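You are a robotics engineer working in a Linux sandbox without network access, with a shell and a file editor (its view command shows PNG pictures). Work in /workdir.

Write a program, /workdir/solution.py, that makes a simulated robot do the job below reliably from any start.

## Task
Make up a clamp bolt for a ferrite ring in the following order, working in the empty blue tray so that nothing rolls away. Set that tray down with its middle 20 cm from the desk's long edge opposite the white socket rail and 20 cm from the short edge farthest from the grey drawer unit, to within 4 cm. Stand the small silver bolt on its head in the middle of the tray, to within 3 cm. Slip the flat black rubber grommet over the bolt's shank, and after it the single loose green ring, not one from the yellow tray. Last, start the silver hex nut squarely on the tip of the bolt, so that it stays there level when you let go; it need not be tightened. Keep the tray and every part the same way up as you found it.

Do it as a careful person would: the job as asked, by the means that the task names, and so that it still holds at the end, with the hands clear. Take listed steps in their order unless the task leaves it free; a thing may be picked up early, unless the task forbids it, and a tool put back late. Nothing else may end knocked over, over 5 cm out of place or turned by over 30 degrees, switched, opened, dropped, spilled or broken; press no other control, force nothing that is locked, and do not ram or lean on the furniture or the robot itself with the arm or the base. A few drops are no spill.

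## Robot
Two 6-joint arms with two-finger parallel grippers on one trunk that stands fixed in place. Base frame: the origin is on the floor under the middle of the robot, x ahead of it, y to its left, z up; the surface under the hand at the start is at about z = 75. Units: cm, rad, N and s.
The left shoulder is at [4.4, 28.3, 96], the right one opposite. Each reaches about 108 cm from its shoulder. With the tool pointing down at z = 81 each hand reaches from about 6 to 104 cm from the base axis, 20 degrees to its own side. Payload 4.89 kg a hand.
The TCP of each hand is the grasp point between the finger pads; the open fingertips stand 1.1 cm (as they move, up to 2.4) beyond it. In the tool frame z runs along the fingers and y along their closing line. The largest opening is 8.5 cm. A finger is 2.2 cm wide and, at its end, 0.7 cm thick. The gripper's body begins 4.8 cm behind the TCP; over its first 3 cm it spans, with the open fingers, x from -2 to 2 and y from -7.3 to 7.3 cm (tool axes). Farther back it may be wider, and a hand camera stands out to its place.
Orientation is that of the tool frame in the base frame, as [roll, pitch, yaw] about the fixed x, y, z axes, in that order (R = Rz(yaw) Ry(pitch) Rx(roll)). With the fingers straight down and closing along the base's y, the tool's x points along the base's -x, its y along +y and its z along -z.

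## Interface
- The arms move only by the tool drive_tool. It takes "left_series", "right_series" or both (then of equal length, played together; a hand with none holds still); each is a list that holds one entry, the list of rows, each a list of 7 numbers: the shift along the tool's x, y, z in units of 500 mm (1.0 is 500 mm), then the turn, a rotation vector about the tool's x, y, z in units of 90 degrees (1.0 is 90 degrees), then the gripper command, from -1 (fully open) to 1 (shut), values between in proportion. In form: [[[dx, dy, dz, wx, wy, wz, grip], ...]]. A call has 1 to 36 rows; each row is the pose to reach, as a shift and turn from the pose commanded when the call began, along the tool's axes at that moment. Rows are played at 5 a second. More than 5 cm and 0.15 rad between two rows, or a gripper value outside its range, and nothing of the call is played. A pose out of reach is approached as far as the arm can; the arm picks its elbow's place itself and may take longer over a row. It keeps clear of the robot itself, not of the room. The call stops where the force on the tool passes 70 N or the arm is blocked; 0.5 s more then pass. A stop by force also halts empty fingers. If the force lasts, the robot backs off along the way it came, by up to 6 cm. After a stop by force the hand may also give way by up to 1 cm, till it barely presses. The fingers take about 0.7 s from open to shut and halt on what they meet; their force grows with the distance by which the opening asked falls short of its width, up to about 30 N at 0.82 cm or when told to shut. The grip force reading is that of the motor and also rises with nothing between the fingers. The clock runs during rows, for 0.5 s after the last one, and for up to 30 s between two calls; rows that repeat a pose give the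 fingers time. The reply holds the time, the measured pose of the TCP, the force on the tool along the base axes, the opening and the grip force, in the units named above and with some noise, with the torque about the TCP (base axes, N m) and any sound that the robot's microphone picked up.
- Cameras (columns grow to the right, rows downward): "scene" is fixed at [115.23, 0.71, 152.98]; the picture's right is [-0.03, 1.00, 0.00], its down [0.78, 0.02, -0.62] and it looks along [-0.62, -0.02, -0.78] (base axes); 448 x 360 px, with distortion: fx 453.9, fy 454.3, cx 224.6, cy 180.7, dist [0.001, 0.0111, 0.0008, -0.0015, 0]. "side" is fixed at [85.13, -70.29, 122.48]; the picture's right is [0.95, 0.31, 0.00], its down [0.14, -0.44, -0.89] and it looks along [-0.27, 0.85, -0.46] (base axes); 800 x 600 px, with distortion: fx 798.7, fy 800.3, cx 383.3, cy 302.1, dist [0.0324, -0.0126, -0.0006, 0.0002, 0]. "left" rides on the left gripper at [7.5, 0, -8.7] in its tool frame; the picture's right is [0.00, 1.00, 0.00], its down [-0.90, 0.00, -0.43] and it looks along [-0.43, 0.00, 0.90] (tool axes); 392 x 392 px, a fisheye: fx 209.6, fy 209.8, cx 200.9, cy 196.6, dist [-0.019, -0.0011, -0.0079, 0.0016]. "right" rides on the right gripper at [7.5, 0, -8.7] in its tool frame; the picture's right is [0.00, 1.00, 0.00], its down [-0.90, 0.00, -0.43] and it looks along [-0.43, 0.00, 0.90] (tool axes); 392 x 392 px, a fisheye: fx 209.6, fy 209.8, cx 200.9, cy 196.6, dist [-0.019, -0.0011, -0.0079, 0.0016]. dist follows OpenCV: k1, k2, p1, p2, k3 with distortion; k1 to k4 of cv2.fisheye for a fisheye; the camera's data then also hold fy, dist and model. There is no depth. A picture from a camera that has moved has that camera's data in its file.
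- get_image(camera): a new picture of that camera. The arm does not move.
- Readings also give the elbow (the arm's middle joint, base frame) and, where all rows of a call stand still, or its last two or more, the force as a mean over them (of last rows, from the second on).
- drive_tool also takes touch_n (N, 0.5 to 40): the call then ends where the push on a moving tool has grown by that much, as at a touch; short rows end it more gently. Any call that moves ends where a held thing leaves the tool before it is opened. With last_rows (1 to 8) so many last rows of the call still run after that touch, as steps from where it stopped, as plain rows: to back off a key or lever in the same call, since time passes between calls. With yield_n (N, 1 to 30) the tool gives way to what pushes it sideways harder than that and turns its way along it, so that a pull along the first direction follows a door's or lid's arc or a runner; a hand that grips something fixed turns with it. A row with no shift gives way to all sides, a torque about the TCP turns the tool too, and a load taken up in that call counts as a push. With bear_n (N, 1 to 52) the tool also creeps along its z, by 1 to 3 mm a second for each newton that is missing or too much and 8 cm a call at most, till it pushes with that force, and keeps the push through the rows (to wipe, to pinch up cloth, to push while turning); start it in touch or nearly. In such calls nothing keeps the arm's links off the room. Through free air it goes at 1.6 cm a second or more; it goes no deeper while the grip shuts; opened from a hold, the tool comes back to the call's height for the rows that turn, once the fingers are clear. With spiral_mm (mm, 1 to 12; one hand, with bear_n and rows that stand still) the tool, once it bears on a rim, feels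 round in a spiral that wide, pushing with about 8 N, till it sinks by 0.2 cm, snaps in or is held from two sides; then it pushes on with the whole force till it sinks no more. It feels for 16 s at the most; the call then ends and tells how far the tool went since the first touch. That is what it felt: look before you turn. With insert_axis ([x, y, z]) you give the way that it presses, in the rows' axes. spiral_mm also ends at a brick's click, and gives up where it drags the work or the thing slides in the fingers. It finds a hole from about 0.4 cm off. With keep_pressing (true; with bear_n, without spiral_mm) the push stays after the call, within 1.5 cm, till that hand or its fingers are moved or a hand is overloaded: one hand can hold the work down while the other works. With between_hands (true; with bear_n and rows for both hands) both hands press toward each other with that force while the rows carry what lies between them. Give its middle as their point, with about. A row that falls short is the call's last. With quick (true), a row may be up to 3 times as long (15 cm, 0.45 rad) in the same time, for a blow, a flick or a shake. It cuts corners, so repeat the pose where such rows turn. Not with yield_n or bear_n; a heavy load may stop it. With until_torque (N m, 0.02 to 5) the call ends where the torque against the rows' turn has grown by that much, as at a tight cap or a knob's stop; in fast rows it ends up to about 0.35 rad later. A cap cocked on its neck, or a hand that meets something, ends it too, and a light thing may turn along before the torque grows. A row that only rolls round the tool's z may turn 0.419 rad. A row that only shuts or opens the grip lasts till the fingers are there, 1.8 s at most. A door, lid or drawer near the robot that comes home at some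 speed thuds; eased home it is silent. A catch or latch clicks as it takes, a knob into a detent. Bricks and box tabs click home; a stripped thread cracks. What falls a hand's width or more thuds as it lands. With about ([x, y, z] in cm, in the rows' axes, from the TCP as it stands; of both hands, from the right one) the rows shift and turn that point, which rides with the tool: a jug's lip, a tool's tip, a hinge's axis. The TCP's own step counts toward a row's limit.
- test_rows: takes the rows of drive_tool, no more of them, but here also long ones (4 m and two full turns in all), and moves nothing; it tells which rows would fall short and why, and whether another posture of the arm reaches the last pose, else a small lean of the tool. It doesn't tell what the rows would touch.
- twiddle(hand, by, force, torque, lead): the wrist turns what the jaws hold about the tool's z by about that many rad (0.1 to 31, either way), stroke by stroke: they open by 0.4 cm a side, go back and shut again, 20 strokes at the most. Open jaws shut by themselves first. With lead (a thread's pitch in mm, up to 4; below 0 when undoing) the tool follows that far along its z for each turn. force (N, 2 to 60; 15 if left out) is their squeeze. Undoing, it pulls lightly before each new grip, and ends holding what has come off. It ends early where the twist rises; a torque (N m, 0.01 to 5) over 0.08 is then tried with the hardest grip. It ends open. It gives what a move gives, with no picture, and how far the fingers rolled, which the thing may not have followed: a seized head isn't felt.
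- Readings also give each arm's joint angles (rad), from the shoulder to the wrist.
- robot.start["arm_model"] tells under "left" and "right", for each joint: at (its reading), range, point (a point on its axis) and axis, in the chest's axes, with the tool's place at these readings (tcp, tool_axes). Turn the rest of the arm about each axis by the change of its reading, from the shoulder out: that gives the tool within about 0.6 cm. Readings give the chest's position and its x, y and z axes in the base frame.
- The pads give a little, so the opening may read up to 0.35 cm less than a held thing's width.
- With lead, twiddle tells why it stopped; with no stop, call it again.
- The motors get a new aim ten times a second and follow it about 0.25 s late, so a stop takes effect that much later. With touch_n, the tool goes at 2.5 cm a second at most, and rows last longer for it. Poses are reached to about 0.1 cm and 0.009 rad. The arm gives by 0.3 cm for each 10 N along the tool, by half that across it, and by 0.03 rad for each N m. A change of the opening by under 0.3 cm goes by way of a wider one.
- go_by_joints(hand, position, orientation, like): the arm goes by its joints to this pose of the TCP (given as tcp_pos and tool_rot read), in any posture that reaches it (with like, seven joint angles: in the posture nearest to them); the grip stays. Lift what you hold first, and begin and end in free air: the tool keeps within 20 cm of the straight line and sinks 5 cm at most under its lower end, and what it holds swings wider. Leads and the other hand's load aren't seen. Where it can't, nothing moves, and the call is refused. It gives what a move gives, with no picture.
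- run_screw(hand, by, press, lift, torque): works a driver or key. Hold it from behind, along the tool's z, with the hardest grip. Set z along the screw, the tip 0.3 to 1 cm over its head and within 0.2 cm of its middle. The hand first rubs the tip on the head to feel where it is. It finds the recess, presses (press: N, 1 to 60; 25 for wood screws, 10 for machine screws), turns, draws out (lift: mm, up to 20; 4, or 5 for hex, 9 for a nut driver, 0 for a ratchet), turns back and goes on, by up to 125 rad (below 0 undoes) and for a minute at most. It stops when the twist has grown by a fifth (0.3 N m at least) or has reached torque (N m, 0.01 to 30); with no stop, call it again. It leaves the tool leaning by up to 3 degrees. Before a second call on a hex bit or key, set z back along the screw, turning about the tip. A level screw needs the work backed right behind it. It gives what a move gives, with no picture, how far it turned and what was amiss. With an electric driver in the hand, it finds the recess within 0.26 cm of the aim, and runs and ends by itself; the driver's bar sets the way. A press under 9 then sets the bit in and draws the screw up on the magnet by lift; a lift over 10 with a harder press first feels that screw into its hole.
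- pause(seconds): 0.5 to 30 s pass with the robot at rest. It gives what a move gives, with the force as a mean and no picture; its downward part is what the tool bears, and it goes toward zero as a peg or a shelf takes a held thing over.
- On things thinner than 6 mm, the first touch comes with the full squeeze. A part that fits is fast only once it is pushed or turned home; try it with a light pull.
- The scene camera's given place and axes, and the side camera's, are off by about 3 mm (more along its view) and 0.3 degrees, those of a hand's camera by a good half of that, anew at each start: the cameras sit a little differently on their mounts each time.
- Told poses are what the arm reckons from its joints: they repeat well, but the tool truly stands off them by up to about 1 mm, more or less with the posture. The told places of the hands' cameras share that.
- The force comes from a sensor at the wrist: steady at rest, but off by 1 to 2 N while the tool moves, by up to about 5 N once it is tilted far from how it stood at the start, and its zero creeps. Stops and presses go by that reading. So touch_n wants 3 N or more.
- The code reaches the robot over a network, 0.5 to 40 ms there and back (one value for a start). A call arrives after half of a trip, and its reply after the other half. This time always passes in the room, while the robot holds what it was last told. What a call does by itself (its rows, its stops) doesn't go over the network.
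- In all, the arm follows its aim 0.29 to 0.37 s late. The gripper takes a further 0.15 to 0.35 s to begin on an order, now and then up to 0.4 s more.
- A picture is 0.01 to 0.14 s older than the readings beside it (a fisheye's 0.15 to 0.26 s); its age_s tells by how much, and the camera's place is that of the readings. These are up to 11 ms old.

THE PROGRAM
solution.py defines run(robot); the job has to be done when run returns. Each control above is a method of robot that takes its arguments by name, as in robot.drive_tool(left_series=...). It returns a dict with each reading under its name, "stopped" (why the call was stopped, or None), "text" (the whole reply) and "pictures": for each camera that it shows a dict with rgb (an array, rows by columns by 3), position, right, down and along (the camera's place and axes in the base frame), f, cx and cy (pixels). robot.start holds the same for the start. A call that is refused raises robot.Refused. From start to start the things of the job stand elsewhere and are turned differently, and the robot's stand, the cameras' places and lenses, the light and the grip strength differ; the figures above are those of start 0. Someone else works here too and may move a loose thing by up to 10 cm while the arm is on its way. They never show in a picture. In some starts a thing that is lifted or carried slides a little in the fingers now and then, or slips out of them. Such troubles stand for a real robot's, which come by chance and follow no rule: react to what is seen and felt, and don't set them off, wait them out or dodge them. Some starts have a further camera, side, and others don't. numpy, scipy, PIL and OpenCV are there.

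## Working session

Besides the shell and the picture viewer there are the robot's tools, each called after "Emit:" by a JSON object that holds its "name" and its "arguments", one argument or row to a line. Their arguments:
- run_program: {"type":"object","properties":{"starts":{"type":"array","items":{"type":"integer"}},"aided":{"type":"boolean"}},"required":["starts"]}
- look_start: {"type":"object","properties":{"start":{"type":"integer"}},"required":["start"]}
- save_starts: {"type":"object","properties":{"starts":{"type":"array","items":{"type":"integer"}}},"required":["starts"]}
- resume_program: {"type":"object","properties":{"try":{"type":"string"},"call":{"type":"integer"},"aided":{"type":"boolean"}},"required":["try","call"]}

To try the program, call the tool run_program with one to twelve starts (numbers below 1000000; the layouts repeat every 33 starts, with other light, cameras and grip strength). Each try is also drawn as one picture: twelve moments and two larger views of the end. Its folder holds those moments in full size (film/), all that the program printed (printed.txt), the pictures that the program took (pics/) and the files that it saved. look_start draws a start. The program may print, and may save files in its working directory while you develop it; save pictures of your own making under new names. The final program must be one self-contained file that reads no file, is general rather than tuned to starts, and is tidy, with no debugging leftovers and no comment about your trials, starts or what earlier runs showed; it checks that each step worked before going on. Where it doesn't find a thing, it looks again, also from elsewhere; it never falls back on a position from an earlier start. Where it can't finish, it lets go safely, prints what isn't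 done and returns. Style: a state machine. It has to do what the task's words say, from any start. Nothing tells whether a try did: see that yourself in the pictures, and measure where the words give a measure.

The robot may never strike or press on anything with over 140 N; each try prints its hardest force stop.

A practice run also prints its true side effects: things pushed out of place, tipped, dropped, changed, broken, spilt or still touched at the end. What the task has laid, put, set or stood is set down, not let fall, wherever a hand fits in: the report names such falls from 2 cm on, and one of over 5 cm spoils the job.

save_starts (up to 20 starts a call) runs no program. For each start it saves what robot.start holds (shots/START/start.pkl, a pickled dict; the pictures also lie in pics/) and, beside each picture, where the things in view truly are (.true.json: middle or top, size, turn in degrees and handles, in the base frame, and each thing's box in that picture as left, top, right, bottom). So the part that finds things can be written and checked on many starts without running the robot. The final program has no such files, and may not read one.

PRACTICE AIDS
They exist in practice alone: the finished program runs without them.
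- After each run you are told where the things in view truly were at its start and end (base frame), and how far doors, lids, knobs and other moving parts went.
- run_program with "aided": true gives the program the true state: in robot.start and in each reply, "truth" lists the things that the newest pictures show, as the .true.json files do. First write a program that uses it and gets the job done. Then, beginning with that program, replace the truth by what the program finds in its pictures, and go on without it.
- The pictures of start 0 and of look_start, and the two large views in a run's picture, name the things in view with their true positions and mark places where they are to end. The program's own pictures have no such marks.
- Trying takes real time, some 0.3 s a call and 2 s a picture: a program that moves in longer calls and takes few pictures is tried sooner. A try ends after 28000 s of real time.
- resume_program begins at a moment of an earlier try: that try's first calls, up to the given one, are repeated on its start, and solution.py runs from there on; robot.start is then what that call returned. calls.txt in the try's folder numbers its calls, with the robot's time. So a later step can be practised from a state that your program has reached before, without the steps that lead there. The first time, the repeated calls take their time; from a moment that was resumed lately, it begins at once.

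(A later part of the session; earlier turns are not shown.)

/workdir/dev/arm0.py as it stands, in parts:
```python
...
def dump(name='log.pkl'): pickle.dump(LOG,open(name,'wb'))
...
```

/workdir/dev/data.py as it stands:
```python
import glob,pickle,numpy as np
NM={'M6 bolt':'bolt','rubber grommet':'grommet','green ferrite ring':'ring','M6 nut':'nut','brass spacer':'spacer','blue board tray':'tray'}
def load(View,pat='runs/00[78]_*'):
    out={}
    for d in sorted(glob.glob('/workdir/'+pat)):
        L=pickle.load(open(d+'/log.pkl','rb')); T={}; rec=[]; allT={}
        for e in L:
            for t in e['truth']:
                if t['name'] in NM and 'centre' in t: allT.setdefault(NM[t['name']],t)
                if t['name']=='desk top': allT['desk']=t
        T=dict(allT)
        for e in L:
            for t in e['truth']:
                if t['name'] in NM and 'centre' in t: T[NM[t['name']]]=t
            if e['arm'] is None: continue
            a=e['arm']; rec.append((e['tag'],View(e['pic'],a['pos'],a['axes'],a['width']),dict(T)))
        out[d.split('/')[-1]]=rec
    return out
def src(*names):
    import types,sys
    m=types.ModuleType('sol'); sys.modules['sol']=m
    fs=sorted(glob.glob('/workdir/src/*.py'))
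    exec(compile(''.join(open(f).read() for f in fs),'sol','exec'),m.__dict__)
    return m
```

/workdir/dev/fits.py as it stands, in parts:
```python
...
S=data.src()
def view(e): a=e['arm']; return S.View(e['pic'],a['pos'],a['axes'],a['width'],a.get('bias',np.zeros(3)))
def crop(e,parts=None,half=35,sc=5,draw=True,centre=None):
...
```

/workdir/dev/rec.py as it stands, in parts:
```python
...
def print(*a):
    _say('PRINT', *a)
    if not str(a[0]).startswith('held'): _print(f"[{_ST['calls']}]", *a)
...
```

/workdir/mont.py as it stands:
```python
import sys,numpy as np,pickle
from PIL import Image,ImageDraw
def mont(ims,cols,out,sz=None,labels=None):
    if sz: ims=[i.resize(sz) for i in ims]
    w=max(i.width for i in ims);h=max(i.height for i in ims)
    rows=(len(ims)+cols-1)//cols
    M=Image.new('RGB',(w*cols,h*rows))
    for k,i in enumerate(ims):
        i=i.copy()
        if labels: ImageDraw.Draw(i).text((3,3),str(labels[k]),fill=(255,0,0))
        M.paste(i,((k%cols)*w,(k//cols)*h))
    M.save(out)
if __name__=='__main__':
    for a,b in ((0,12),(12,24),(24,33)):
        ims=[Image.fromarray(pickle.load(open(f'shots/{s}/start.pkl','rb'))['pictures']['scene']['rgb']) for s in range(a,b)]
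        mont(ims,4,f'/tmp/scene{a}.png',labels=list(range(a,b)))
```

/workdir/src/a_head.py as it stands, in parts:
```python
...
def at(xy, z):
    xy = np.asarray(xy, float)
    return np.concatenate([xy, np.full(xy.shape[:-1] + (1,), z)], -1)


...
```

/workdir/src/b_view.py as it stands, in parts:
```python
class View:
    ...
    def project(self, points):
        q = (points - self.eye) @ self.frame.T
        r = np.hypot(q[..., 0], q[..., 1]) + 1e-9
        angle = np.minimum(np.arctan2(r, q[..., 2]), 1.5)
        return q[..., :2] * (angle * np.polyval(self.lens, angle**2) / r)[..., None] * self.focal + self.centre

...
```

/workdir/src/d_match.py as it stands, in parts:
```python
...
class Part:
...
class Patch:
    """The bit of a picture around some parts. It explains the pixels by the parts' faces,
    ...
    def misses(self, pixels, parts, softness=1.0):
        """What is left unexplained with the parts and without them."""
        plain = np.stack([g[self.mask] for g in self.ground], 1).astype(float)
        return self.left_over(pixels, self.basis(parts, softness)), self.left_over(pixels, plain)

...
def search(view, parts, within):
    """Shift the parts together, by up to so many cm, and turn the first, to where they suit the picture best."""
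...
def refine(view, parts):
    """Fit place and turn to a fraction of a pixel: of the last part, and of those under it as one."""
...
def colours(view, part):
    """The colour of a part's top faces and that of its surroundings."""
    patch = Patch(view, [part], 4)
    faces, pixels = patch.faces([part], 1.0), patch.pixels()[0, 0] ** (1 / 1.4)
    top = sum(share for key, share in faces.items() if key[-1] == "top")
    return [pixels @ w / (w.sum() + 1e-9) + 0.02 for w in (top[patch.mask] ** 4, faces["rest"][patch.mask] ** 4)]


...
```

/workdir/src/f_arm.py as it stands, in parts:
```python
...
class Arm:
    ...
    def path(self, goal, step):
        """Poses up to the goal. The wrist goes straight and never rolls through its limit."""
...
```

Emit:
{"name": "run_program", "arguments": {
  "starts": [3,5,6,7,8,9],
  "aided": true
}}

```text
start 3: the program ran to its end; ended at 671 s after 273 calls; force stops 0; side effects: none; picture: runs/025_start3/film.png
truly, at the start (base frame, cm): blue board tray middle [73.8, 25.6, 76.1], turned -147.0 degrees; desk top top [113.1, 21.2, 75.0], turned -135.0 degrees; M6 bolt middle [80.5, 17.7, 76.0], turned 76.0 degrees; blue board tray top [73.8, 25.6, 75.2], turned -147.0 degrees; rubber grommet middle [76.7, -6.4, 75.2], turned 35.0 degrees; green ferrite ring middle [83.0, -26.7, 75.5], turned 134.0 degrees; M6 nut middle [72.4, -5.7, 75.2], turned 28.0 degrees; green plug middle [76.5, -35.4, 75.3], turned -98.0 degrees; transformer wire middle [78.5, -39.5, 75.3]; transformer wire middle [78.8, -39.5, 75.3]; driver board middle [83.8, -35.0, 76.0], turned 47.0 degrees; gate transformer board middle [76.8, -44.4, 76.4], turned 40.0 degrees; 4A gate lead plug middle [88.0, -31.8, 75.3], turned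 -155.0 degrees; 3A gate lead plug middle [89.3, -32.3, 75.3], turned -178.0 degrees; power bridge board middle [88.3, -40.6, 77.8], turned 45.0 degrees; 2A gate lead plug middle [90.9, -31.1, 75.3], turned 7.0 degrees
truly, at the end (base frame, cm): blue board tray middle [57.1, -7.8, 76.1], turned 143.0 degrees; desk top top [113.1, 21.2, 75.0], turned -135.0 degrees; M6 bolt middle [57.2, -7.5, 76.2], turned 56.0 degrees; blue board tray top [57.1, -7.8, 75.2], turned 143.0 degrees; rubber grommet middle [57.2, -7.5, 75.9], turned 34.0 degrees; green ferrite ring middle [57.2, -7.5, 76.6], turned 155.0 degrees; M6 nut middle [57.2, -7.6, 77.5], turned -40.0 degrees; gate transformer board middle [76.8, -44.4, 76.4], turned 40.0 degrees; green plug middle [76.5, -35.4, 75.3], turned -98.0 degrees; transformer wire middle [78.5, -39.5, 75.3]; transformer wire middle [78.8, -39.5, 75.3]; red pulse box middle [82.5, -49.2, 76.1], turned 45.0 degrees; feedback sense lead middle [82.7, -53.0, 75.5]; overcurrent sense lead middle [82.8, -52.6, 75.5]; driver dust cap middle [81.2, -37.3, 75.8], turned -43.0 degrees
truly, parts that move: bench supply voltage knob turns from 0 (shut) to 270 (open) degrees: 0 at the start, 0 to 0 on the way, 0 at the end; bench supply current limit knob turns from 0 (shut) to 270 (open) degrees: 135 at the start, 135 to 135 on the way, 135 at the end; kit tester function knob turns from 0 (shut) to 270 (open) degrees: 0 at the start, 0 to 0 on the way, 0 at the end; bench supply power button slides from 0 (shut) to 2 (open) mm: -0 at the start, -0 to -0 on the way, -0 at the end; pulse rate knob turns from 0 (shut) to 270 (open) degrees: 0 at the start, 0 to 0 on the way, 0 at the end; yellow-ringed fibre plug's bayonet sleeve turns from 90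 (shut) to 0 (open) degrees: 0 at the start, 0 to 0 on the way, 0 at the end; plain fibre plug's bayonet sleeve turns from 90 (shut) to 0 (open) degrees: -0 at the start, -0 to -0 on the way, -0 at the end
SLIDE [45 100s] SLIDE tray [-0.91  5.27  2.92] tilt 0 w 0.0
[45] SET_TRAY: the load slipped out of the fingers
[59] SET_TRAY: the load slipped out of the fingers
b(57.2,-7.5,76.2) g(57.2,-7.5,75.9) n(57.2,-7.6,77.5) r(57.2,-7.5,76.6) t(57.1,-7.8,76.1) calls 273 pics 66 cpu 39

start 5: the program ran to its end; ended at 681 s after 267 calls; force stops 0; side effects: none; picture: runs/025_start5/film.png
truly, at the start (base frame, cm): blue board tray middle [60.2, 8.6, 76.1], turned 125.0 degrees; desk top top [120.2, 21.2, 75.0], turned -135.0 degrees; M6 bolt middle [76.6, -20.9, 76.0], turned -93.0 degrees; blue board tray top [60.2, 8.6, 75.2], turned 125.0 degrees; rubber grommet middle [92.8, 24.9, 75.2], turned 77.0 degrees; green ferrite ring middle [89.0, -0.9, 75.5], turned 124.0 degrees; M6 nut middle [69.7, -33.4, 75.2], turned -73.0 degrees; gate transformer board middle [83.8, -44.4, 76.4], turned 40.0 degrees; blue plug middle [83.3, -48.8, 76.0], turned -131.0 degrees; green plug middle [83.6, -35.4, 75.3], turned -98.0 degrees; yellow plug middle [83.4, -48.9, 75.3], turned 48.0 degrees; transformer wire middle [85.6, -39.5, 75.3]; transformer wire middle [85.9, -39.5, 75.3]; pulse rate knob middle [86.5, -49.9, 76.2], turned to 0.0 degrees (shut 0.0, open 270.0); driver dust cap middle [88.3, -37.3, 75.8], turned -43.0 degrees; pulse width knob middle [87.6, -51.0, 76.2], turned to 0.0 degrees (shut 0.0, open 270.0)
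truly, at the end (base frame, cm): blue board tray middle [62.9, -5.8, 76.1], turned 23.0 degrees; desk top top [120.2, 21.2, 75.0], turned -135.0 degrees; M6 bolt middle [63.2, -5.6, 76.2], turned -73.0 degrees; blue board tray top [62.9, -5.8, 75.2], turned 23.0 degrees; rubber grommet middle [63.2, -5.6, 75.9], turned 95.0 degrees; green ferrite ring middle [63.2, -5.5, 76.6], turned -115.0 degrees; M6 nut middle [63.2, -5.5, 77.5], turned 20.0 degrees; blue plug middle [83.3, -48.8, 76.0], turned -131.0 degrees; yellow plug middle [83.4, -48.9, 75.3], turned 48.0 degrees
truly, parts that move: pulse rate knob turns from 0 (shut) to 270 (open) degrees: 0 at the start, 0 to 0 on the way, 0 at the end; pulse width knob turns from 0 (shut) to 270 (open) degrees: 0 at the start, 0 to 0 on the way, 0 at the end; bench supply voltage knob turns from 0 (shut) to 270 (open) degrees: 0 at the start, 0 to 0 on the way, 0 at the end; bench supply current limit knob turns from 0 (shut) to 270 (open) degrees: 135 at the start, 135 to 135 on the way, 135 at the end; bench supply power button slides from 0 (shut) to 2 (open) mm: -0 at the start, -0 to -0 on the way, -0 at the end; kit tester function knob turns from 0 (shut) to 270 (open) degrees: 0 at the start, 0 to 0 on the way, 0 at the end; yellow-ringed fibre plug's bayonet sleeve turns from 90 (shut) to 0 (open) degrees: 0 at the start, 0 to 0 on the way, 0 at the end
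[34] SET_TRAY: the tray is no longer where it was
b(63.2,-5.6,76.2) g(63.2,-5.6,75.9) n(63.2,-5.5,77.5) r(63.2,-5.5,76.6) t(62.9,-5.8,76.1) calls 267 pics 59 cpu 35

start 6: the program ran to its end; ended at 841 s after 318 calls; force stops 0; side effects: none; picture: runs/025_start6/film.png
truly, at the start (base frame, cm): blue board tray middle [82.7, 27.3, 76.1], turned -107.0 degrees; desk top top [123.7, 24.8, 75.0], turned -135.0 degrees; M6 bolt middle [89.4, -15.5, 76.0], turned 82.0 degrees; blue board tray top [82.7, 27.3, 75.2], turned -107.0 degrees; rubber grommet middle [92.7, 11.1, 75.2], turned -79.0 degrees; green ferrite ring middle [88.7, -24.2, 75.5], turned -84.0 degrees; M6 nut middle [95.4, -17.4, 75.2], turned 47.0 degrees; green plug middle [87.1, -31.9, 75.3], turned -98.0 degrees; gate transformer board middle [87.4, -40.8, 76.4], turned 40.0 degrees; blue plug middle [86.8, -45.3, 76.0], turned -131.0 degrees; transformer wire middle [89.1, -36.0, 75.3]; transformer wire middle [89.4, -35.9, 75.3]; driver dust cap middle [91.8, -33.8, 75.8], turned -43.0 degrees; pulse rate knob middle [90.0, -46.3, 76.2], turned to 0.0 degrees (shut 0.0, open 270.0); driver board middle [94.4, -31.5, 76.0], turned 47.0 degrees; pulse width knob middle [91.1, -47.5, 76.2], turned to 0.0 degrees (shut 0.0, open 270.0)
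truly, at the end (base frame, cm): blue board tray middle [66.5, -4.0, 76.1], turned 143.0 degrees; desk top top [123.7, 24.8, 75.0], turned -135.0 degrees; M6 bolt middle [66.4, -3.7, 76.2], turned 86.0 degrees; blue board tray top [66.5, -4.0, 75.2], turned 143.0 degrees; rubber grommet middle [66.4, -3.6, 75.9], turned -59.0 degrees; green ferrite ring middle [66.4, -3.6, 76.6], turned -74.0 degrees; M6 nut middle [66.4, -3.7, 77.5], turned -100.0 degrees
truly, parts that move: pulse rate knob turns from 0 (shut) to 270 (open) degrees: 0 at the start, 0 to 0 on the way, 0 at the end; pulse width knob turns from 0 (shut) to 270 (open) degrees: 0 at the start, 0 to 0 on the way, 0 at the end; bench supply voltage knob turns from 0 (shut) to 270 (open) degrees: 0 at the start, 0 to 0 on the way, 0 at the end; bench supply current limit knob turns from 0 (shut) to 270 (open) degrees: 135 at the start, 135 to 135 on the way, 135 at the end; bench supply power button slides from 0 (shut) to 2 (open) mm: -0 at the start, -0 to -0 on the way, -0 at the end; kit tester function knob turns from 0 (shut) to 270 (open) degrees: 0 at the start, 0 to 0 on the way, 0 at the end
[144] ADD_GROMMET: the grommet did not come down onto its seat
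b(66.4,-3.7,76.2) g(66.4,-3.6,75.9) n(66.4,-3.7,77.5) r(66.4,-3.6,76.6) t(66.5,-4.0,76.1) calls 318 pics 55 cpu 37

start 7: the program ran to its end; ended at 752 s after 293 calls; force stops 0; side effects: none; picture: runs/025_start7/film.png
truly, at the start (base frame, cm): blue board tray middle [70.5, 14.9, 76.1], turned -160.0 degrees; M6 bolt middle [94.7, 5.9, 76.0], turned 149.0 degrees; blue board tray top [70.5, 14.9, 75.2], turned -160.0 degrees; rubber grommet middle [97.0, -10.5, 75.2], turned 1.0 degrees; green ferrite ring middle [75.9, 1.1, 75.5], turned 23.0 degrees; M6 nut middle [71.0, -20.4, 75.2], turned 38.0 degrees; brass spacer middle [82.1, -11.2, 75.5], turned -135.0 degrees; green plug middle [83.6, -35.4, 75.3], turned -98.0 degrees; transformer wire middle [85.6, -39.5, 75.3]; transformer wire middle [85.9, -39.5, 75.3]; driver dust cap middle [88.3, -37.3, 75.8], turned -43.0 degrees; gate transformer board middle [83.8, -44.4, 76.4], turned 40.0 degrees; driver board middle [90.8, -35.0, 76.0], turned 47.0 degrees; blue plug middle [83.3, -48.8, 76.0], turned -131.0 degrees; 4A gate lead plug middle [95.1, -31.8, 75.3], turned -155.0 degrees; pulse rate knob middle [86.5, -49.9, 76.2], turned to 0.0 degrees (shut 0.0, open 270.0)
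truly, at the end (base frame, cm): blue board tray middle [63.9, -7.4, 76.1], turned 140.0 degrees; desk top top [120.2, 21.2, 75.0], turned -135.0 degrees; M6 bolt middle [63.3, -7.0, 76.2], turned 138.0 degrees; blue board tray top [63.9, -7.4, 75.2], turned 140.0 degrees; rubber grommet middle [63.3, -7.0, 75.9], turned -53.0 degrees; green ferrite ring middle [63.3, -6.9, 76.6], turned 34.0 degrees; M6 nut middle [63.2, -6.9, 77.5], turned 140.0 degrees; blue plug middle [83.3, -48.8, 76.0], turned -131.0 degrees
truly, parts that move: pulse rate knob turns from 0 (shut) to 270 (open) degrees: 0 at the start, 0 to 0 on the way, 0 at the end; bench supply current limit knob turns from 0 (shut) to 270 (open) degrees: 135 at the start, 135 to 135 on the way, 135 at the end; bench supply voltage knob turns from 0 (shut) to 270 (open) degrees: 0 at the start, 0 to 0 on the way, 0 at the end; bench supply power button slides from 0 (shut) to 2 (open) mm: -0 at the start, -0 to -0 on the way, -0 at the end; yellow-ringed fibre plug's bayonet sleeve turns from 90 (shut) to 0 (open) degrees: 0 at the start, 0 to 0 on the way, 0 at the end; pulse width knob turns from 0 (shut) to 270 (open) degrees: 0 at the start, 0 to 0 on the way, 0 at the end
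[89] ADD_GROMMET: the fingers closed on 0.81 cm, not on the grommet
b(63.3,-7.0,76.2) g(63.3,-7.0,75.9) n(63.2,-6.9,77.5) r(63.3,-6.9,76.6) t(63.9,-7.4,76.1) calls 293 pics 65 cpu 40

start 8: the program ran to its end; ended at 740 s after 289 calls; force stops 0; side effects: none; picture: runs/025_start8/film.png
truly, at the start (base frame, cm): blue board tray middle [71.4, 14.3, 76.1], turned -158.0 degrees; desk top top [116.7, 17.7, 75.0], turned -135.0 degrees; M6 bolt middle [98.4, 14.2, 76.0], turned -89.0 degrees; blue board tray top [71.4, 14.3, 75.2], turned -158.0 degrees; rubber grommet middle [94.0, 4.7, 75.2], turned -32.0 degrees; green ferrite ring middle [66.8, -21.6, 75.5], turned 4.0 degrees; M6 nut middle [88.4, -8.2, 75.2], turned -145.0 degrees; green plug middle [80.0, -38.9, 75.3], turned -98.0 degrees; transformer wire middle [82.1, -43.1, 75.3]; transformer wire middle [82.3, -43.0, 75.3]; driver dust cap middle [84.7, -40.8, 75.8], turned -43.0 degrees; gate transformer board middle [80.3, -47.9, 76.4], turned 40.0 degrees; driver board middle [87.3, -38.5, 76.0], turned 47.0 degrees; brass spacer middle [89.5, -3.8, 75.5], turned -135.0 degrees; supply lead plug middle [94.4, -0.4, 75.3], turned -135.0 degrees; blue plug middle [79.7, -52.4, 76.0], turned -131.0 degrees
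truly, at the end (base frame, cm): blue board tray middle [60.2, -11.2, 76.1], turned 123.0 degrees; M6 bolt middle [59.9, -10.9, 76.2], turned -130.0 degrees; blue board tray top [60.2, -11.2, 75.2], turned 123.0 degrees; rubber grommet middle [59.9, -10.9, 75.9], turned -45.0 degrees; green ferrite ring middle [60.0, -10.9, 76.6], turned 14.0 degrees; M6 nut middle [59.9, -10.9, 77.5], turned 140.0 degrees; gate transformer board middle [80.3, -47.9, 76.4], turned 40.0 degrees; green plug middle [80.0, -38.9, 75.3], turned -98.0 degrees; transformer wire middle [82.1, -43.1, 75.3]; transformer wire middle [82.3, -43.0, 75.3]
truly, parts that move: bench supply voltage knob turns from 0 (shut) to 270 (open) degrees: 0 at the start, 0 to 0 on the way, 0 at the end; bench supply current limit knob turns from 0 (shut) to 270 (open) degrees: 135 at the start, 135 to 135 on the way, 135 at the end; bench supply power button slides from 0 (shut) to 2 (open) mm: -0 at the start, -0 to -0 on the way, -0 at the end; kit tester function knob turns from 0 (shut) to 270 (open) degrees: 0 at the start, 0 to 0 on the way, 0 at the end; pulse rate knob turns from 0 (shut) to 270 (open) degrees: 0 at the start, 0 to 0 on the way, 0 at the end; yellow-ringed fibre plug's bayonet sleeve turns from 90 (shut) to 0 (open) degrees: 0 at the start, 0 to 0 on the way, 0 at the end
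[58] STAND_BOLT: the bolt is no longer where it was
[71] STAND_BOLT: the bolt is no longer where it was
b(59.9,-10.9,76.2) g(59.9,-10.9,75.9) n(59.9,-10.9,77.5) r(60.0,-10.9,76.6) t(60.2,-11.2,76.1) calls 289 pics 54 cpu 35

start 9: the program ran to its end; ended at 1033 s after 393 calls; force stops 0; side effects: none; picture: runs/025_start9/film.png
truly, at the start (base frame, cm): blue board tray middle [65.1, 2.9, 76.1], turned -176.0 degrees; desk top top [113.1, 21.2, 75.0], turned -135.0 degrees; M6 bolt middle [72.9, -17.2, 76.0], turned -139.0 degrees; blue board tray top [65.1, 2.9, 75.2], turned -176.0 degrees; rubber grommet middle [92.8, -12.2, 75.2], turned -36.0 degrees; green ferrite ring middle [92.2, -18.1, 75.5], turned -119.0 degrees; M6 nut middle [61.4, -24.0, 75.2], turned 86.0 degrees; gate transformer board middle [76.8, -44.4, 76.4], turned 40.0 degrees; green plug middle [76.5, -35.4, 75.3], turned -98.0 degrees; transformer wire middle [78.5, -39.5, 75.3]; transformer wire middle [78.8, -39.5, 75.3]; red pulse box middle [82.5, -49.2, 76.1], turned 45.0 degrees; driver board middle [83.8, -35.0, 76.0], turned 47.0 degrees; overcurrent sense lead middle [82.8, -52.6, 75.5]; feedback sense lead middle [82.7, -53.0, 75.5]; power bridge board middle [88.3, -40.6, 77.8], turned 45.0 degrees
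truly, at the end (base frame, cm): blue board tray middle [58.7, -7.3, 76.1], turned -166.0 degrees; desk top top [113.1, 21.2, 75.0], turned -135.0 degrees; M6 bolt middle [58.9, -7.3, 76.2], turned -140.0 degrees; blue board tray top [58.7, -7.3, 75.2], turned -166.0 degrees; rubber grommet middle [58.9, -7.3, 75.9], turned 33.0 degrees; green ferrite ring middle [58.9, -7.3, 76.6], turned 131.0 degrees; M6 nut middle [58.9, -7.3, 77.5], turned 80.0 degrees; gate transformer board middle [76.8, -44.4, 76.4], turned 40.0 degrees; green plug middle [76.5, -35.4, 75.3], turned -98.0 degrees; transformer wire middle [78.5, -39.5, 75.3]; transformer wire middle [78.8, -39.5, 75.3]; red pulse box middle [82.5, -49.2, 76.1], turned 45.0 degrees; feedback sense lead middle [82.7, -53.0, 75.5]; overcurrent sense lead middle [82.8, -52.6, 75.5]
truly, parts that move: bench supply voltage knob turns from 0 (shut) to 270 (open) degrees: 0 at the start, 0 to 0 on the way, 0 at the end; bench supply current limit knob turns from 0 (shut) to 270 (open) degrees: 135 at the start, 135 to 135 on the way, 135 at the end; bench supply power button slides from 0 (shut) to 2 (open) mm: -0 at the start, -0 to -0 on the way, -0 at the end; kit tester function knob turns from 0 (shut) to 270 (open) degrees: 0 at the start, 0 to 0 on the way, 0 at the end; yellow-ringed fibre plug's bayonet sleeve turns from 90 (shut) to 0 (open) degrees: 0 at the start, 0 to 0 on the way, 0 at the end
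[43] SET_TRAY: the load slipped out of the fingers
[79] STAND_BOLT: the load slipped out of the fingers
b(58.9,-7.3,76.2) g(58.9,-7.3,75.9) n(58.9,-7.3,77.5) r(58.9,-7.3,76.6) t(58.7,-7.3,76.1) calls 393 pics 83 cpu 62
```

```bash
cd /workdir; t(){ cut -c1-190 runs/025_start$1/trace.txt | grep -v '  #.*\(locate\|opposite\)' | awk -v a=$2 -v b=$3 '{n=substr($1,2)+0; if(n>=a&&n<=b)print}'; echo; }; t 3 35 75; t 7 75 115; t 8 45 85; t 9 36 200 | grep -v 'close True\|lower right'
```

```text
[42 85s] lower left None at [76.55 20.94 78.28] F[0.3, 0.1, 0.2] h0.57 t-0.00
[43 92s] close True w0.2 gf27.7
[45 100s] SLIDE tray [-0.91  5.27  2.92] tilt 0 w 0.0
[45 100s] STOP stopped in row 26 (left hand): the held thing left the tool; the commanded pose is now the measured one .98, 137.82] left joints allow a turn about the tool's z of: [3.142, -2
[45 100s] PRINT SET_TRAY: the load slipped out of the fingers
[47 104s] let_go () -> INSPECT b(80.5,17.7,76.0) g(76.7,-6.4,75.2) n(72.4,-5.7,75.2) r(83.0,-26.7,75.5) t(64.5,7.9,76.1)
[49 106s] inspect () -> SET_TRAY b(80.5,17.7,76.0) g(76.7,-6.4,75.2) n(72.4,-5.7,75.2) r(83.0,-26.7,75.5) t(64.5,7.9,76.1)
[57 122s] lower left None at [63.61  2.36 78.25] F[0.3, 0.1, 0.6] h-0.11 t-0.00
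[58 129s] close True w0.2 gf28.1
[59 132s] STOP stopped in row 7 (left hand): the held thing left the tool; the commanded pose is now the measured one ght_elbow: [-0.1, -36.98, 137.82] left joints allow a turn about the too
[59 132s] PRINT SET_TRAY: the load slipped out of the fingers
[61 136s] let_go () -> INSPECT b(80.5,17.7,76.0) g(76.7,-6.4,75.2) n(72.4,-5.7,75.2) r(83.0,-26.7,75.5) t(64.6,7.7,76.1)
[63 138s] inspect () -> SET_TRAY b(80.5,17.7,76.0) g(76.7,-6.4,75.2) n(72.4,-5.7,75.2) r(83.0,-26.7,75.5) t(64.6,7.7,76.1)
[71 154s] lower left None at [60.72  2.58 78.21] F[-0.2, -0.4, 0.4] h-0.13 t-0.00
[72 161s] close True w0.2 gf27.4
[75 174s] lower left -0.03 at [ 51.29 -10.07  78.2 ] F[0.4, -0.1, 1.2] h-0.65 t0.00

[75 192s] read_stack b[-0.09  0.26]m0.90 par [0.42 0.47] axis [63.35 -7.36] bias [0. 0. 0.]
[75 192s] inspect () -> ADD_GROMMET b(63.2,-7.2,76.2) g(97.0,-10.5,75.2) n(71.0,-20.4,75.2) r(75.9,1.1,75.5) t(63.8,-7.4,76.1)
[79 199s] locate ('grommet',) grommet [ 96.93 -10.47] m0.83
[84 214s]   #23 mount/pick/measure grommet(97.02,-10.55) m0.84
[86 223s] lower right 0.11 at [ 96.91 -10.58  77.61] F[1.0, 0.2, -0.1] h-2.62 t-0.30
[89 231s] STOP stopped in row 19 (right hand): the held thing left the tool; the commanded pose is now the measured one t_elbow: [45.9, -34.6, 108.62] right joints allow a turn about the too
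[89 231s] close False w0.81 gf0.4
[89 231s] PRINT ADD_GROMMET: the fingers closed on 0.81 cm, not on the grommet
[91 235s] let_go () -> INSPECT b(63.2,-7.2,76.2) g(97.3,-10.6,75.2) n(71.0,-20.4,75.2) r(75.9,1.1,75.5) t(63.8,-7.4,76.1)
[100 259s] read_stack b[ 0.01 -0.  ]m0.89 par [-0.05  0.05] axis [63.25 -7.1 ] bias [ 0.12 -0.29 -0.  ]
[100 259s] inspect () -> ADD_GROMMET b(63.2,-7.2,76.2) g(97.3,-10.6,75.2) n(71.0,-20.4,75.2) r(75.9,1.1,75.5) t(63.8,-7.4,76.1)
[108 274s] locate ('grommet',) grommet [ 97.26 -10.69] m0.87
[112 279s]   #30 mount/pick/measure grommet(97.27,-10.69) m0.85
[114 288s] lower right 0.09 at [ 97.12 -10.75  77.59] F[0.8, -0.5, 0.6] h-2.62 t-0.30

[47 113s] inspect () -> STAND_BOLT b(98.4,14.2,76.0) g(94.0,4.7,75.2) n(88.4,-8.2,75.2) r(66.8,-21.6,75.5) t(60.2,-11.1,76.1)
[54 134s] locate ('bolt',) bolt [98.56 14.26] m0.94
[58 139s]   #19 stand_bolt/pick/measure bolt(98.84,13.90) m0.73
[58 139s] PRINT STAND_BOLT: the bolt is no longer where it was
[60 144s] let_go () -> INSPECT b(98.4,14.2,76.0) g(94.0,4.7,75.2) n(88.4,-8.2,75.2) r(66.8,-21.6,75.5) t(60.2,-11.1,76.1)
[63 153s] inspect () -> STAND_BOLT b(98.4,14.2,76.0) g(94.0,4.7,75.2) n(88.4,-8.2,75.2) r(66.8,-21.6,75.5) t(60.2,-11.1,76.1)
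[67 164s] locate ('bolt', 'fallen bolt') bolt [98.59 14.26] m0.91
[71 170s]   #22 stand_bolt/pick/measure bolt(98.87,13.92) m0.56
[71 170s] PRINT STAND_BOLT: the bolt is no longer where it was
[73 175s] let_go () -> INSPECT b(98.4,14.2,76.0) g(94.0,4.7,75.2) n(88.4,-8.2,75.2) r(66.8,-21.6,75.5) t(60.2,-11.1,76.1)
[76 184s] inspect () -> STAND_BOLT b(98.4,14.2,76.0) g(94.0,4.7,75.2) n(88.4,-8.2,75.2) r(66.8,-21.6,75.5) t(60.2,-11.1,76.1)
[80 195s] locate ('bolt', 'fallen bolt') bolt [98.59 14.4 ] m0.83
[84 201s]   #25 stand_bolt/pick/measure bolt(98.51,14.27) m0.73

[43 94s] STOP stopped in row 7 (right hand): the held thing left the tool; the commanded pose is now the measured one ght_elbow: [31.49, -30.4, 127.91] right joints allow a turn about the to
[43 94s] PRINT SET_TRAY: the load slipped out of the fingers
[45 98s] let_go () -> INSPECT b(72.9,-17.2,76.0) g(92.8,-12.2,75.2) n(61.4,-24.0,75.2) r(92.2,-18.1,75.5) t(65.1,3.0,76.1)
[49 102s] inspect () -> SET_TRAY b(72.9,-17.2,76.0) g(92.8,-12.2,75.2) n(61.4,-24.0,75.2) r(92.2,-18.1,75.5) t(65.1,3.0,76.1)
[63 143s] set_tray () -> INSPECT b(72.9,-17.2,76.0) g(92.8,-12.2,75.2) n(61.4,-24.0,75.2) r(92.2,-18.1,75.5) t(58.7,-7.3,76.1)
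[66 146s] inspect () -> STAND_BOLT b(72.9,-17.2,76.0) g(92.8,-12.2,75.2) n(61.4,-24.0,75.2) r(92.2,-18.1,75.5) t(58.7,-7.3,76.1)
[70 152s] locate ('bolt',) bolt [ 72.92 -17.37] m0.86
[73 155s]   #26 stand_bolt/pick/measure bolt(72.93,-17.34) m0.94
[78 174s] pick bolt right h0.17 t0.00 al0.0 turns1 -> [ 72.92 -17.33] b(72.9,-17.3,76.0) g(92.8,-12.2,75.2) n(61.4,-24.0,75.2) r(92.2,-18.1,75.5) t(58.7,-7.3,76.1)
[79 176s] STOP stopped in row 8 (right hand): the held thing left the tool; the commanded pose is now the measured one ght_elbow: [33.39, -36.79, 128.0] right joints allow a turn about the t
[79 176s] PRINT STAND_BOLT: the load slipped out of the fingers
[81 181s] let_go () -> INSPECT b(73.0,-17.4,76.0) g(92.8,-12.2,75.2) n(61.4,-24.0,75.2) r(92.2,-18.1,75.5) t(58.7,-7.3,76.1)
[83 183s] inspect () -> STAND_BOLT b(73.0,-17.4,76.0) g(92.8,-12.2,75.2) n(61.4,-24.0,75.2) r(92.2,-18.1,75.5) t(58.7,-7.3,76.1)
[85 186s] locate ('bolt', 'fallen bolt') bolt [ 72.95 -17.58] m0.88
[88 190s]   #29 stand_bolt/pick/measure bolt(73.00,-17.61) m0.93
[93 209s] pick bolt right h0.17 t0.00 al0.0 turns1 -> [ 72.99 -17.6 ] b(73.0,-17.6,76.0) g(92.8,-12.2,75.2) n(61.4,-24.0,75.2) r(92.2,-18.1,75.5) t(58.7,-7.3,76.1)
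[98 227s] stand_bolt () -> INSPECT b(58.6,-7.5,76.2) g(92.8,-12.2,75.2) n(61.4,-24.0,75.2) r(92.2,-18.1,75.5) t(58.7,-7.3,76.1)
[106 241s] read_stack b[ 0.09 -0.  ]m0.91 par [0.18 0.49] axis [58.58 -7.47] bias [0. 0. 0.]
[106 241s] inspect () -> ADD_GROMMET b(58.6,-7.5,76.2) g(92.8,-12.2,75.2) n(61.4,-24.0,75.2) r(92.2,-18.1,75.5) t(58.7,-7.3,76.1)
[111 255s] locate ('grommet',) grommet [ 92.84 -12.15] m0.91
[114 259s]   #35 mount/pick/measure grommet(92.80,-12.20) m0.98
[119 277s] pick grommet right h4.36 t-0.20 al0.0 turns1 -> [ 92.8 -12.2] b(58.6,-7.5,76.2) g(92.9,-12.2,75.3) n(61.4,-24.0,75.2) r(92.2,-18.1,75.5) t(58.7,-7.3,76.1)
[125 300s] mount ('grommet',) -> INSPECT b(58.6,-7.5,76.2) g(54.8,-8.3,75.5) n(61.4,-24.0,75.2) r(92.2,-18.1,75.5) t(58.7,-7.3,76.1)
[133 314s] read_stack b[0.08 0.01]m0.92 par [-0.01 -0.03] axis [58.6  -7.47] bias [ 0.   -0.26  0.  ]
[133 314s] inspect () -> ADD_GROMMET b(58.6,-7.5,76.2) g(54.8,-8.3,75.5) n(61.4,-24.0,75.2) r(92.2,-18.1,75.5) t(58.7,-7.3,76.1)
[136 323s] locate ('grommet',) grommet [54.74 -8.25] m0.87
[139 327s]   #40 centre_bolt/pick/measure bolt(58.64,-7.39) m0.94
[148 366s] pick bolt right h1.05 t0.00 al0.0 turns2 -> [58.69 -7.43] b(58.7,-7.4,76.3) g(54.8,-8.3,75.5) n(61.4,-24.0,75.2) r(92.2,-18.1,75.5) t(58.7,-7.3,76.1)
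[154 377s]   #41 mount/pick/measure grommet(54.75,-8.19) m0.86
[167 422s] pick grommet right h1.05 t0.00 al0.0 turns3 -> [54.78 -8.18] b(58.7,-7.4,76.2) g(54.8,-8.2,75.5,T1) n(61.4,-24.0,75.2) r(92.2,-18.1,75.5) t(58.7,-7.3,76.1)
[173 440s] mount ('grommet',) -> INSPECT b(58.7,-7.4,76.2) g(58.8,-7.5,75.9) n(61.4,-24.0,75.2) r(92.2,-18.1,75.5) t(58.7,-7.3,76.1)
[181 454s] read_stack b[-0.02  0.01]m0.93 g[ 0.05 -0.  ]m0.59 par [-0.25 -0.04] axis [58.69 -7.43] bias [ 0.   -0.25  0.  ]
[181 454s] inspect () -> ADD_RING b(58.7,-7.4,76.2) g(58.8,-7.5,75.9) n(61.4,-24.0,75.2) r(92.2,-18.1,75.5) t(58.7,-7.3,76.1)
[184 460s] locate ('ring',) ring [ 92.23 -18.16] m0.81
[187 464s]   #46 mount/pick/measure ring(92.24,-18.17) m0.89
[192 482s] pick ring right h2.09 t0.00 al0.35 turns1 -> [ 92.25 -18.16] b(58.7,-7.4,76.2) g(58.8,-7.5,75.9) n(61.4,-24.0,75.2) r(92.2,-18.1,75.5) t(58.7,-7.3,76.1)
[197 504s] mount ('ring',) -> INSPECT b(58.7,-7.4,76.2) g(58.8,-7.5,75.9) n(61.4,-24.0,75.2) r(54.7,-8.0,75.7) t(58.7,-7.3,76.1)
```

```bash
cd /workdir; t(){ cut -c1-190 runs/025_start$1/trace.txt | grep -v '  #.*\(locate\|opposite\)' | awk -v a=$2 -v b=$3 '{n=substr($1,2)+0; if(n>=a&&n<=b)print}'; echo; }; t 7 112 125; t 8 84 95;  cat > /tmp/a.py <<'E'
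import sys; sys.path.insert(0,'/workdir/dev')
from fits import *
ims=[];lab=[]
for run,idx in (('025_start8',(19,22,25)),('025_start7',(23,30))):
    L=pickle.load(open(f'runs/{run}/log.pkl','rb'))
    for i in idx:
        e=L[i]; p=[S.Part(**q) for q in e['fits'][-1]]
        ims+=[crop(e,p,40,3,False),crop(e,p,40,3,True)]; lab+=[f'{run} {i}']*2
        print(run,i,[c.round(2) for c in S.colours(view(e),p[0])],e['arm']['pos'])
mont(ims,6,'/tmp/v.png',labels=lab)
E
python /tmp/a.py
```

```text
[112 279s]   #30 mount/pick/measure grommet(97.27,-10.69) m0.85
[114 288s] lower right 0.09 at [ 97.12 -10.75  77.59] F[0.8, -0.5, 0.6] h-2.62 t-0.30
[117 297s] close True w1.56 gf19.1
[117 297s] pick grommet right h3.67 t-0.30 al0.0 turns1 -> [ 97.28 -10.71] b(63.2,-7.2,76.2) g(97.3,-10.7,75.3) n(71.0,-20.4,75.2) r(75.9,1.1,75.5) t(63.8,-7.4,76.1)
[121 320s] lower right 0.15 at [66.44 -9.71 78.02] F[1.7, 0.4, 0.7] h2.61 t-0.30
[123 325s] mount ('grommet',) -> INSPECT b(63.2,-7.2,76.2) g(66.6,-9.8,75.5) n(71.0,-20.4,75.2) r(75.9,1.1,75.5) t(63.9,-7.4,76.1)

[84 201s]   #25 stand_bolt/pick/measure bolt(98.51,14.27) m0.73
[86 210s] lower left 0.19 at [98.23 14.48 77.72] F[-1.1, 2.0, 1.2] h2.44 t-0.40
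[89 220s] close True w0.6 gf21.8
[89 220s] pick bolt left h2.44 t-0.40 al0.0 turns1 -> [98.54 14.3 ] b(98.4,14.3,76.0) g(94.0,4.7,75.2) n(88.4,-8.2,75.2) r(66.8,-21.6,75.5) t(60.2,-11.1,76.1)
[94 240s] lower left 0.22 at [ 59.74 -10.73  78.51] F[-0.5, 1.4, 1.6] h2.09 t-0.40

025_start8 19 [array([0.48, 0.41, 0.34], dtype=float32), array([0.48, 0.34, 0.24], dtype=float32)] [98.31 14.47 80.92]
025_start8 22 [array([0.51, 0.43, 0.35], dtype=float32), array([0.54, 0.39, 0.27], dtype=float32)] [98.29 14.51 80.96]
025_start8 25 [array([0.48, 0.45, 0.41], dtype=float32), array([0.5 , 0.33, 0.21], dtype=float32)] [98.32 14.68 80.95]
025_start7 23 [array([0.19, 0.18, 0.18], dtype=float32), array([0.47, 0.35, 0.28], dtype=float32)] [ 96.8  -10.52  80.94]
025_start7 30 [array([0.22, 0.2 , 0.2 ], dtype=float32), array([0.51, 0.38, 0.31], dtype=float32)] [ 97.13 -10.79  80.88]
```

View /tmp/v.png

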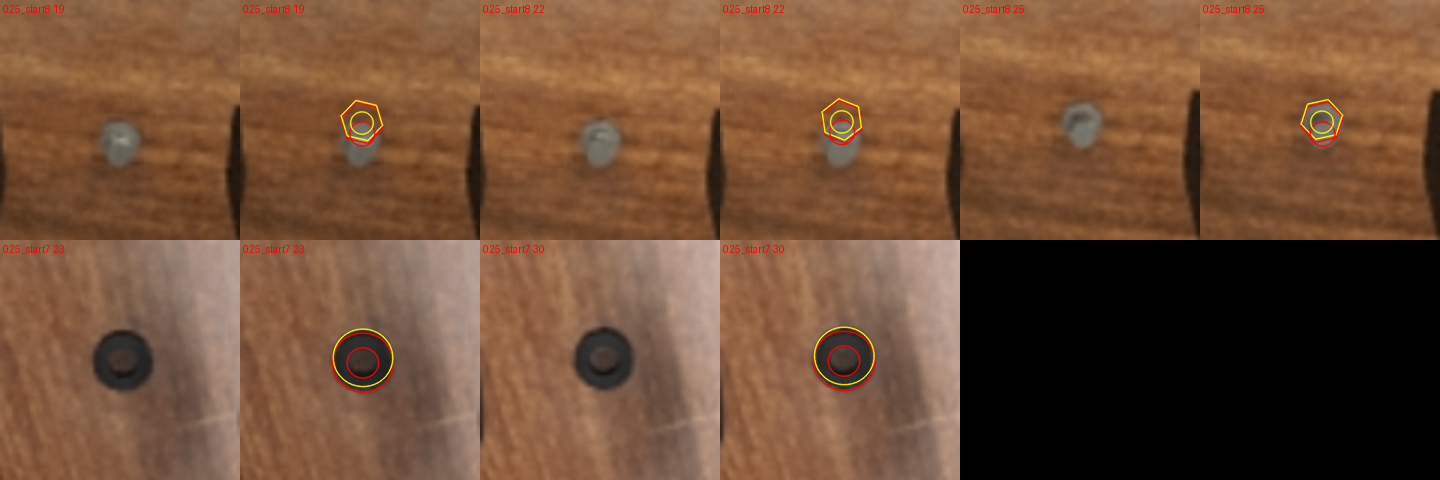

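```bash
cd /workdir; cat dev/ident.py; echo ------; cat dev/ident2.py; cat > dev/measdata.py <<'E'
import sys,glob,pickle,numpy as np
out=[]
for d in sorted(glob.glob('/workdir/runs/0*')):
    try: L=pickle.load(open(d+'/log.pkl','rb'))
    except Exception: continue
    seen={}
    for i,e in enumerate(L):
        if not isinstance(e,dict) or 'T' not in e or not e.get('arm') or 'measure' not in e['tag']: continue
        T=e['T']; a=e['arm']
        for k in ('bolt','grommet','ring','nut'):
            if k not in T or T[k].get('tilt',0)>5: continue
            c=np.array(T[k]['centre']); z=c[2]-{'bolt':1,'grommet':.25,'ring':.5,'nut':.25}[k]
            if np.linalg.norm(a['pos'][:2]-c[:2])<1.5 and z<75.1 and a['width']>3:
                seen[k]=seen.get(k,0)+1
                if seen[k]<=3: out.append(dict(run=d.split('/')[-1],i=i,kind=k,xy=c[:2],pic=e['pic'],arm=a,T=T,tag=e['tag'],fits=[]))
pickle.dump(out,open('/workdir/dev/meas.pkl','wb'))
from collections import Counter
print(len(out),Counter(o['kind'] for o in out))
E
python dev/measdata.py
```

```text
import sys,glob,pickle,numpy as np,collections
sys.path.insert(0,'/workdir/dev'); sys.path.insert(0,'/workdir')
import data
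def collect(S):
    """(view, xy, z, label, src) for spots near the picture's middle in close views"""
    out=[]
    for run,rec in data.load(S.View).items():
        for i,(tag,v,T) in enumerate(rec):
            if v.eye[2]<94: out.append((v,T,f'{run}#{i}',None))
    for d in sorted(glob.glob('/workdir/runs/0*')):
        if int(d.split('/')[-1][:3])<9: continue
        try: L=pickle.load(open(d+'/log.pkl','rb'))
        except Exception: continue
        for i,e in enumerate(L):
            if 'locate/look_at' in e['tag'] and e['T']:
                a=e['arm']; out.append((S.View(e['pic'],a['pos'],a['axes'],a['width']),e['T'],f"{d.split('/')[-1]}#{i}",None))
    return out
if __name__=='__main__':
    S=data.src(); items=[]; seen=set()
    for v,T,src,_ in collect(S):
        key=(src.split('#')[0],tuple(np.round(v.eye/1.5)))
        if key in seen: continue
        seen.add(key)
        spots,_=S.find_spots(v,lambda xy:np.ones(xy.shape[:-1],bool))
        near=[s for s in spots if S.apart(v.project(S.at(s.xy,75.4)),v.centre)<60 and s.colour!='other']
        for s in sorted(near,key=lambda s:S.apart(v.project(S.at(s.xy,75.4)),v.centre))[:3]:
            lab=[k for k,t in T.items() if k in S.SHAPES and S.apart(t['centre'][:2],s.xy)<1.1]
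            items.append((dict(rgb=v.rgb,position=v.eye,right=v.frame[0],down=v.frame[1],along=v.frame[2],f=v.focal[0],fy=v.focal[1],cx=v.centre[0],cy=v.centre[1],dist=v.lens[3::-1]),v.tcp,v.axes,v.opening,s.xy,lab[0] if lab else 'none',src))
    print(collections.Counter(i[5] for i in items)); pickle.dump(items,open('/workdir/dev/ident.pkl','wb'))
------
import sys,pickle,numpy as np
sys.path.insert(0,'/workdir/dev'); import data
S=data.src(); items=pickle.load(open('/workdir/dev/ident.pkl','rb')); rows=[]
def score(v,p,margin,eps):
    P=S.Patch(v,[p],margin); px=P.pixels()[0,0]
    plain=np.stack([g[P.mask] for g in P.ground],1).astype(float)
    miss,det=(P.left_over(px,b) for b in (P.basis([p]),plain)); n=1e-4*px.shape[-1]
    if eps:
        rest=P.faces([p],1.)['rest'][P.mask]>.98
        C=np.cov(miss[:,rest]); w,U=np.linalg.eigh(C); g=np.sqrt((w[0]+eps**2)/(w+eps**2)); W=U@np.diag(g)@U.T
        miss,det=W@miss,W@det; n*=.3
    return 1-((miss**2).sum()+n)/((det**2).sum()+n)
for pic,tcp,axes,op,xy,lab,src in items[int(sys.argv[1])::2]:
    v=S.View(pic,tcp,axes,op); r={}
    px=v.rgb[tuple(v.project(S.at(xy+[1.5,0],75)).astype(int)[::-1])]
    z=75.2 if px[2]>1.3*px[0] else 75.
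    for k in S.SHAPES:
        p=S.search(v,[S.Part(k,np.array(xy),z)],1.0)[0]
        if p.match<.3: continue
        ok=S.colour_suits(v,p); m0=p.match; p=S.refine(v,[p])[0]
        r[k]=dict(p=vars(p),ok=ok,m0=m0,m=p.match,col=S.colours(v,p),**{f's{m}_{e}':score(v,p,m,e/1000) for m in (4,10) for e in (0,10,20)})
    rows.append((lab,src,z,r))
pickle.dump(rows,open(f'/workdir/dev/ident2_{sys.argv[1]}.pkl','wb'))
171 Counter({'grommet': 52, 'bolt': 51, 'nut': 35, 'ring': 33})
```

```bash
cd /workdir; cat > /tmp/a.py <<'E'
import sys; sys.path.insert(0,'/workdir/dev')
from fits import *
from copy import copy
D=pickle.load(open('dev/meas.pkl','rb'))
def evened(self,point,eps):
    crop=cv2.getRectSubPix(self.rgb,(71,71),tuple(self.project(point).tolist()))
    usual=grain=((crop/255)**1.4-(cv2.medianBlur(crop,51)/255)**1.4).reshape(-1,3)
    for _ in range(4):
        spread,hues=np.linalg.eigh(np.cov(usual.T)+2e-5*np.eye(3))
        usual=grain[((grain@hues)**2/spread).sum(1)<9]
    v=copy(self); v.palette=(hues*np.sqrt((spread[0]+eps)/(spread+eps))).T; return v
px=S.Patch.pixels
S.Patch.pixels=lambda s,spread=0: getattr(s.view,'palette',np.eye(3))@px(s,spread)
def se(self,pixels,parts,softness=1.):
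    n=1e-4*(getattr(self.view,'palette',np.eye(3))**2).sum()/3
    miss,detail=((m**2).sum((-1,-2))+n*m.shape[-1] for m in self.misses(pixels,parts,softness)); return 1-miss/detail
S.Patch.share_explained=se
rng=np.random.default_rng(0); R=[]
for e in D[int(sys.argv[1])::2]:
    v=view(e); p=S.Part(e['kind'],e['xy']+rng.normal(0,.15,2)); r=[]
    for eps in (None,1e-4,3e-4):
        w=v if eps is None else evened(v,S.at(p.xy,75.4),eps)
        f=S.refine(w,S.search(w,[p],.7))[0]; r.append([*(f.xy-e['xy']),f.match])
    R.append((e['kind'],e['run'],e['i'],np.array(r)))
pickle.dump(R,open(f'/tmp/r{sys.argv[1]}.pkl','wb'))
E
export OMP_NUM_THREADS=1; python /tmp/a.py 0 & python /tmp/a.py 1; wait; python - <<'E'
import pickle,numpy as np
R=sum((pickle.load(open(f'/tmp/r{i}.pkl','rb')) for i in (0,1)),[])
for k in ('bolt','grommet','ring','nut'):
    a=np.array([r[3] for r in R if r[0]==k]); e=np.hypot(a[...,0],a[...,1])
    print(k,len(a),'med',np.median(e,0).round(2),'max',e.max(0).round(2),'match min',a[...,2].min(0).round(2),'med',np.median(a[...,2],0).round(2))
for r in R:
    if np.abs(r[3][:,:2]-r[3][0,:2]).max()>.12 or r[3][:,2].min()<.6: print(r[:3],r[3].round(2).tolist())
E
```

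```text
bolt 51 med [0.21 0.16 0.16] max [0.53 0.43 0.51] match min [0.6  0.72 0.71] med [0.91 0.89 0.91]
grommet 52 med [0.11 0.11 0.11] max [0.34 0.34 0.34] match min [0.61 0.34 0.49] med [0.89 0.79 0.83]
ring 33 med [0.12 0.12 0.12] max [0.32 0.34 0.33] match min [0.85 0.89 0.87] med [0.91 0.93 0.92]
nut 35 med [0.14 0.12 0.12] max [0.28 0.28 0.28] match min [0.75 0.65 0.69] med [0.94 0.92 0.93]
('grommet', '009_start0', 22) [[0.0, -0.04, 0.94], [0.01, -0.04, 0.34], [0.01, -0.04, 0.49]]
('grommet', '010_start30', 21) [[-0.15, -0.09, 0.91], [-0.15, -0.09, 0.53], [-0.15, -0.09, 0.67]]
('grommet', '012_start0', 28) [[0.13, -0.13, 0.78], [0.14, -0.14, 0.39], [0.14, -0.13, 0.5]]
('grommet', '016_start0', 9) [[0.02, -0.06, 0.69], [0.03, -0.06, 0.54], [0.03, -0.06, 0.61]]
('grommet', '016_start30', 9) [[0.04, -0.03, 0.74], [0.04, -0.03, 0.58], [0.04, -0.03, 0.65]]
('grommet', '016_start4', 8) [[-0.12, -0.22, 0.61], [-0.12, -0.21, 0.59], [-0.12, -0.21, 0.6]]
('nut', '024_start4', 44) [[0.13, 0.11, 0.87], [-0.05, 0.06, 0.88], [-0.05, 0.06, 0.89]]
('grommet', '009_start30', 21) [[-0.13, -0.11, 0.9], [-0.13, -0.11, 0.47], [-0.13, -0.11, 0.63]]
('bolt', '018_start8', 175) [[0.46, -0.23, 0.63], [0.1, 0.09, 0.76], [0.1, 0.09, 0.73]]
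('bolt', '025_start7', 18) [[0.25, -0.17, 0.7], [0.09, -0.0, 0.72], [0.07, 0.01, 0.71]]
('bolt', '025_start8', 22) [[-0.4, -0.29, 0.6], [0.11, 0.08, 0.74], [0.11, 0.08, 0.71]]
```

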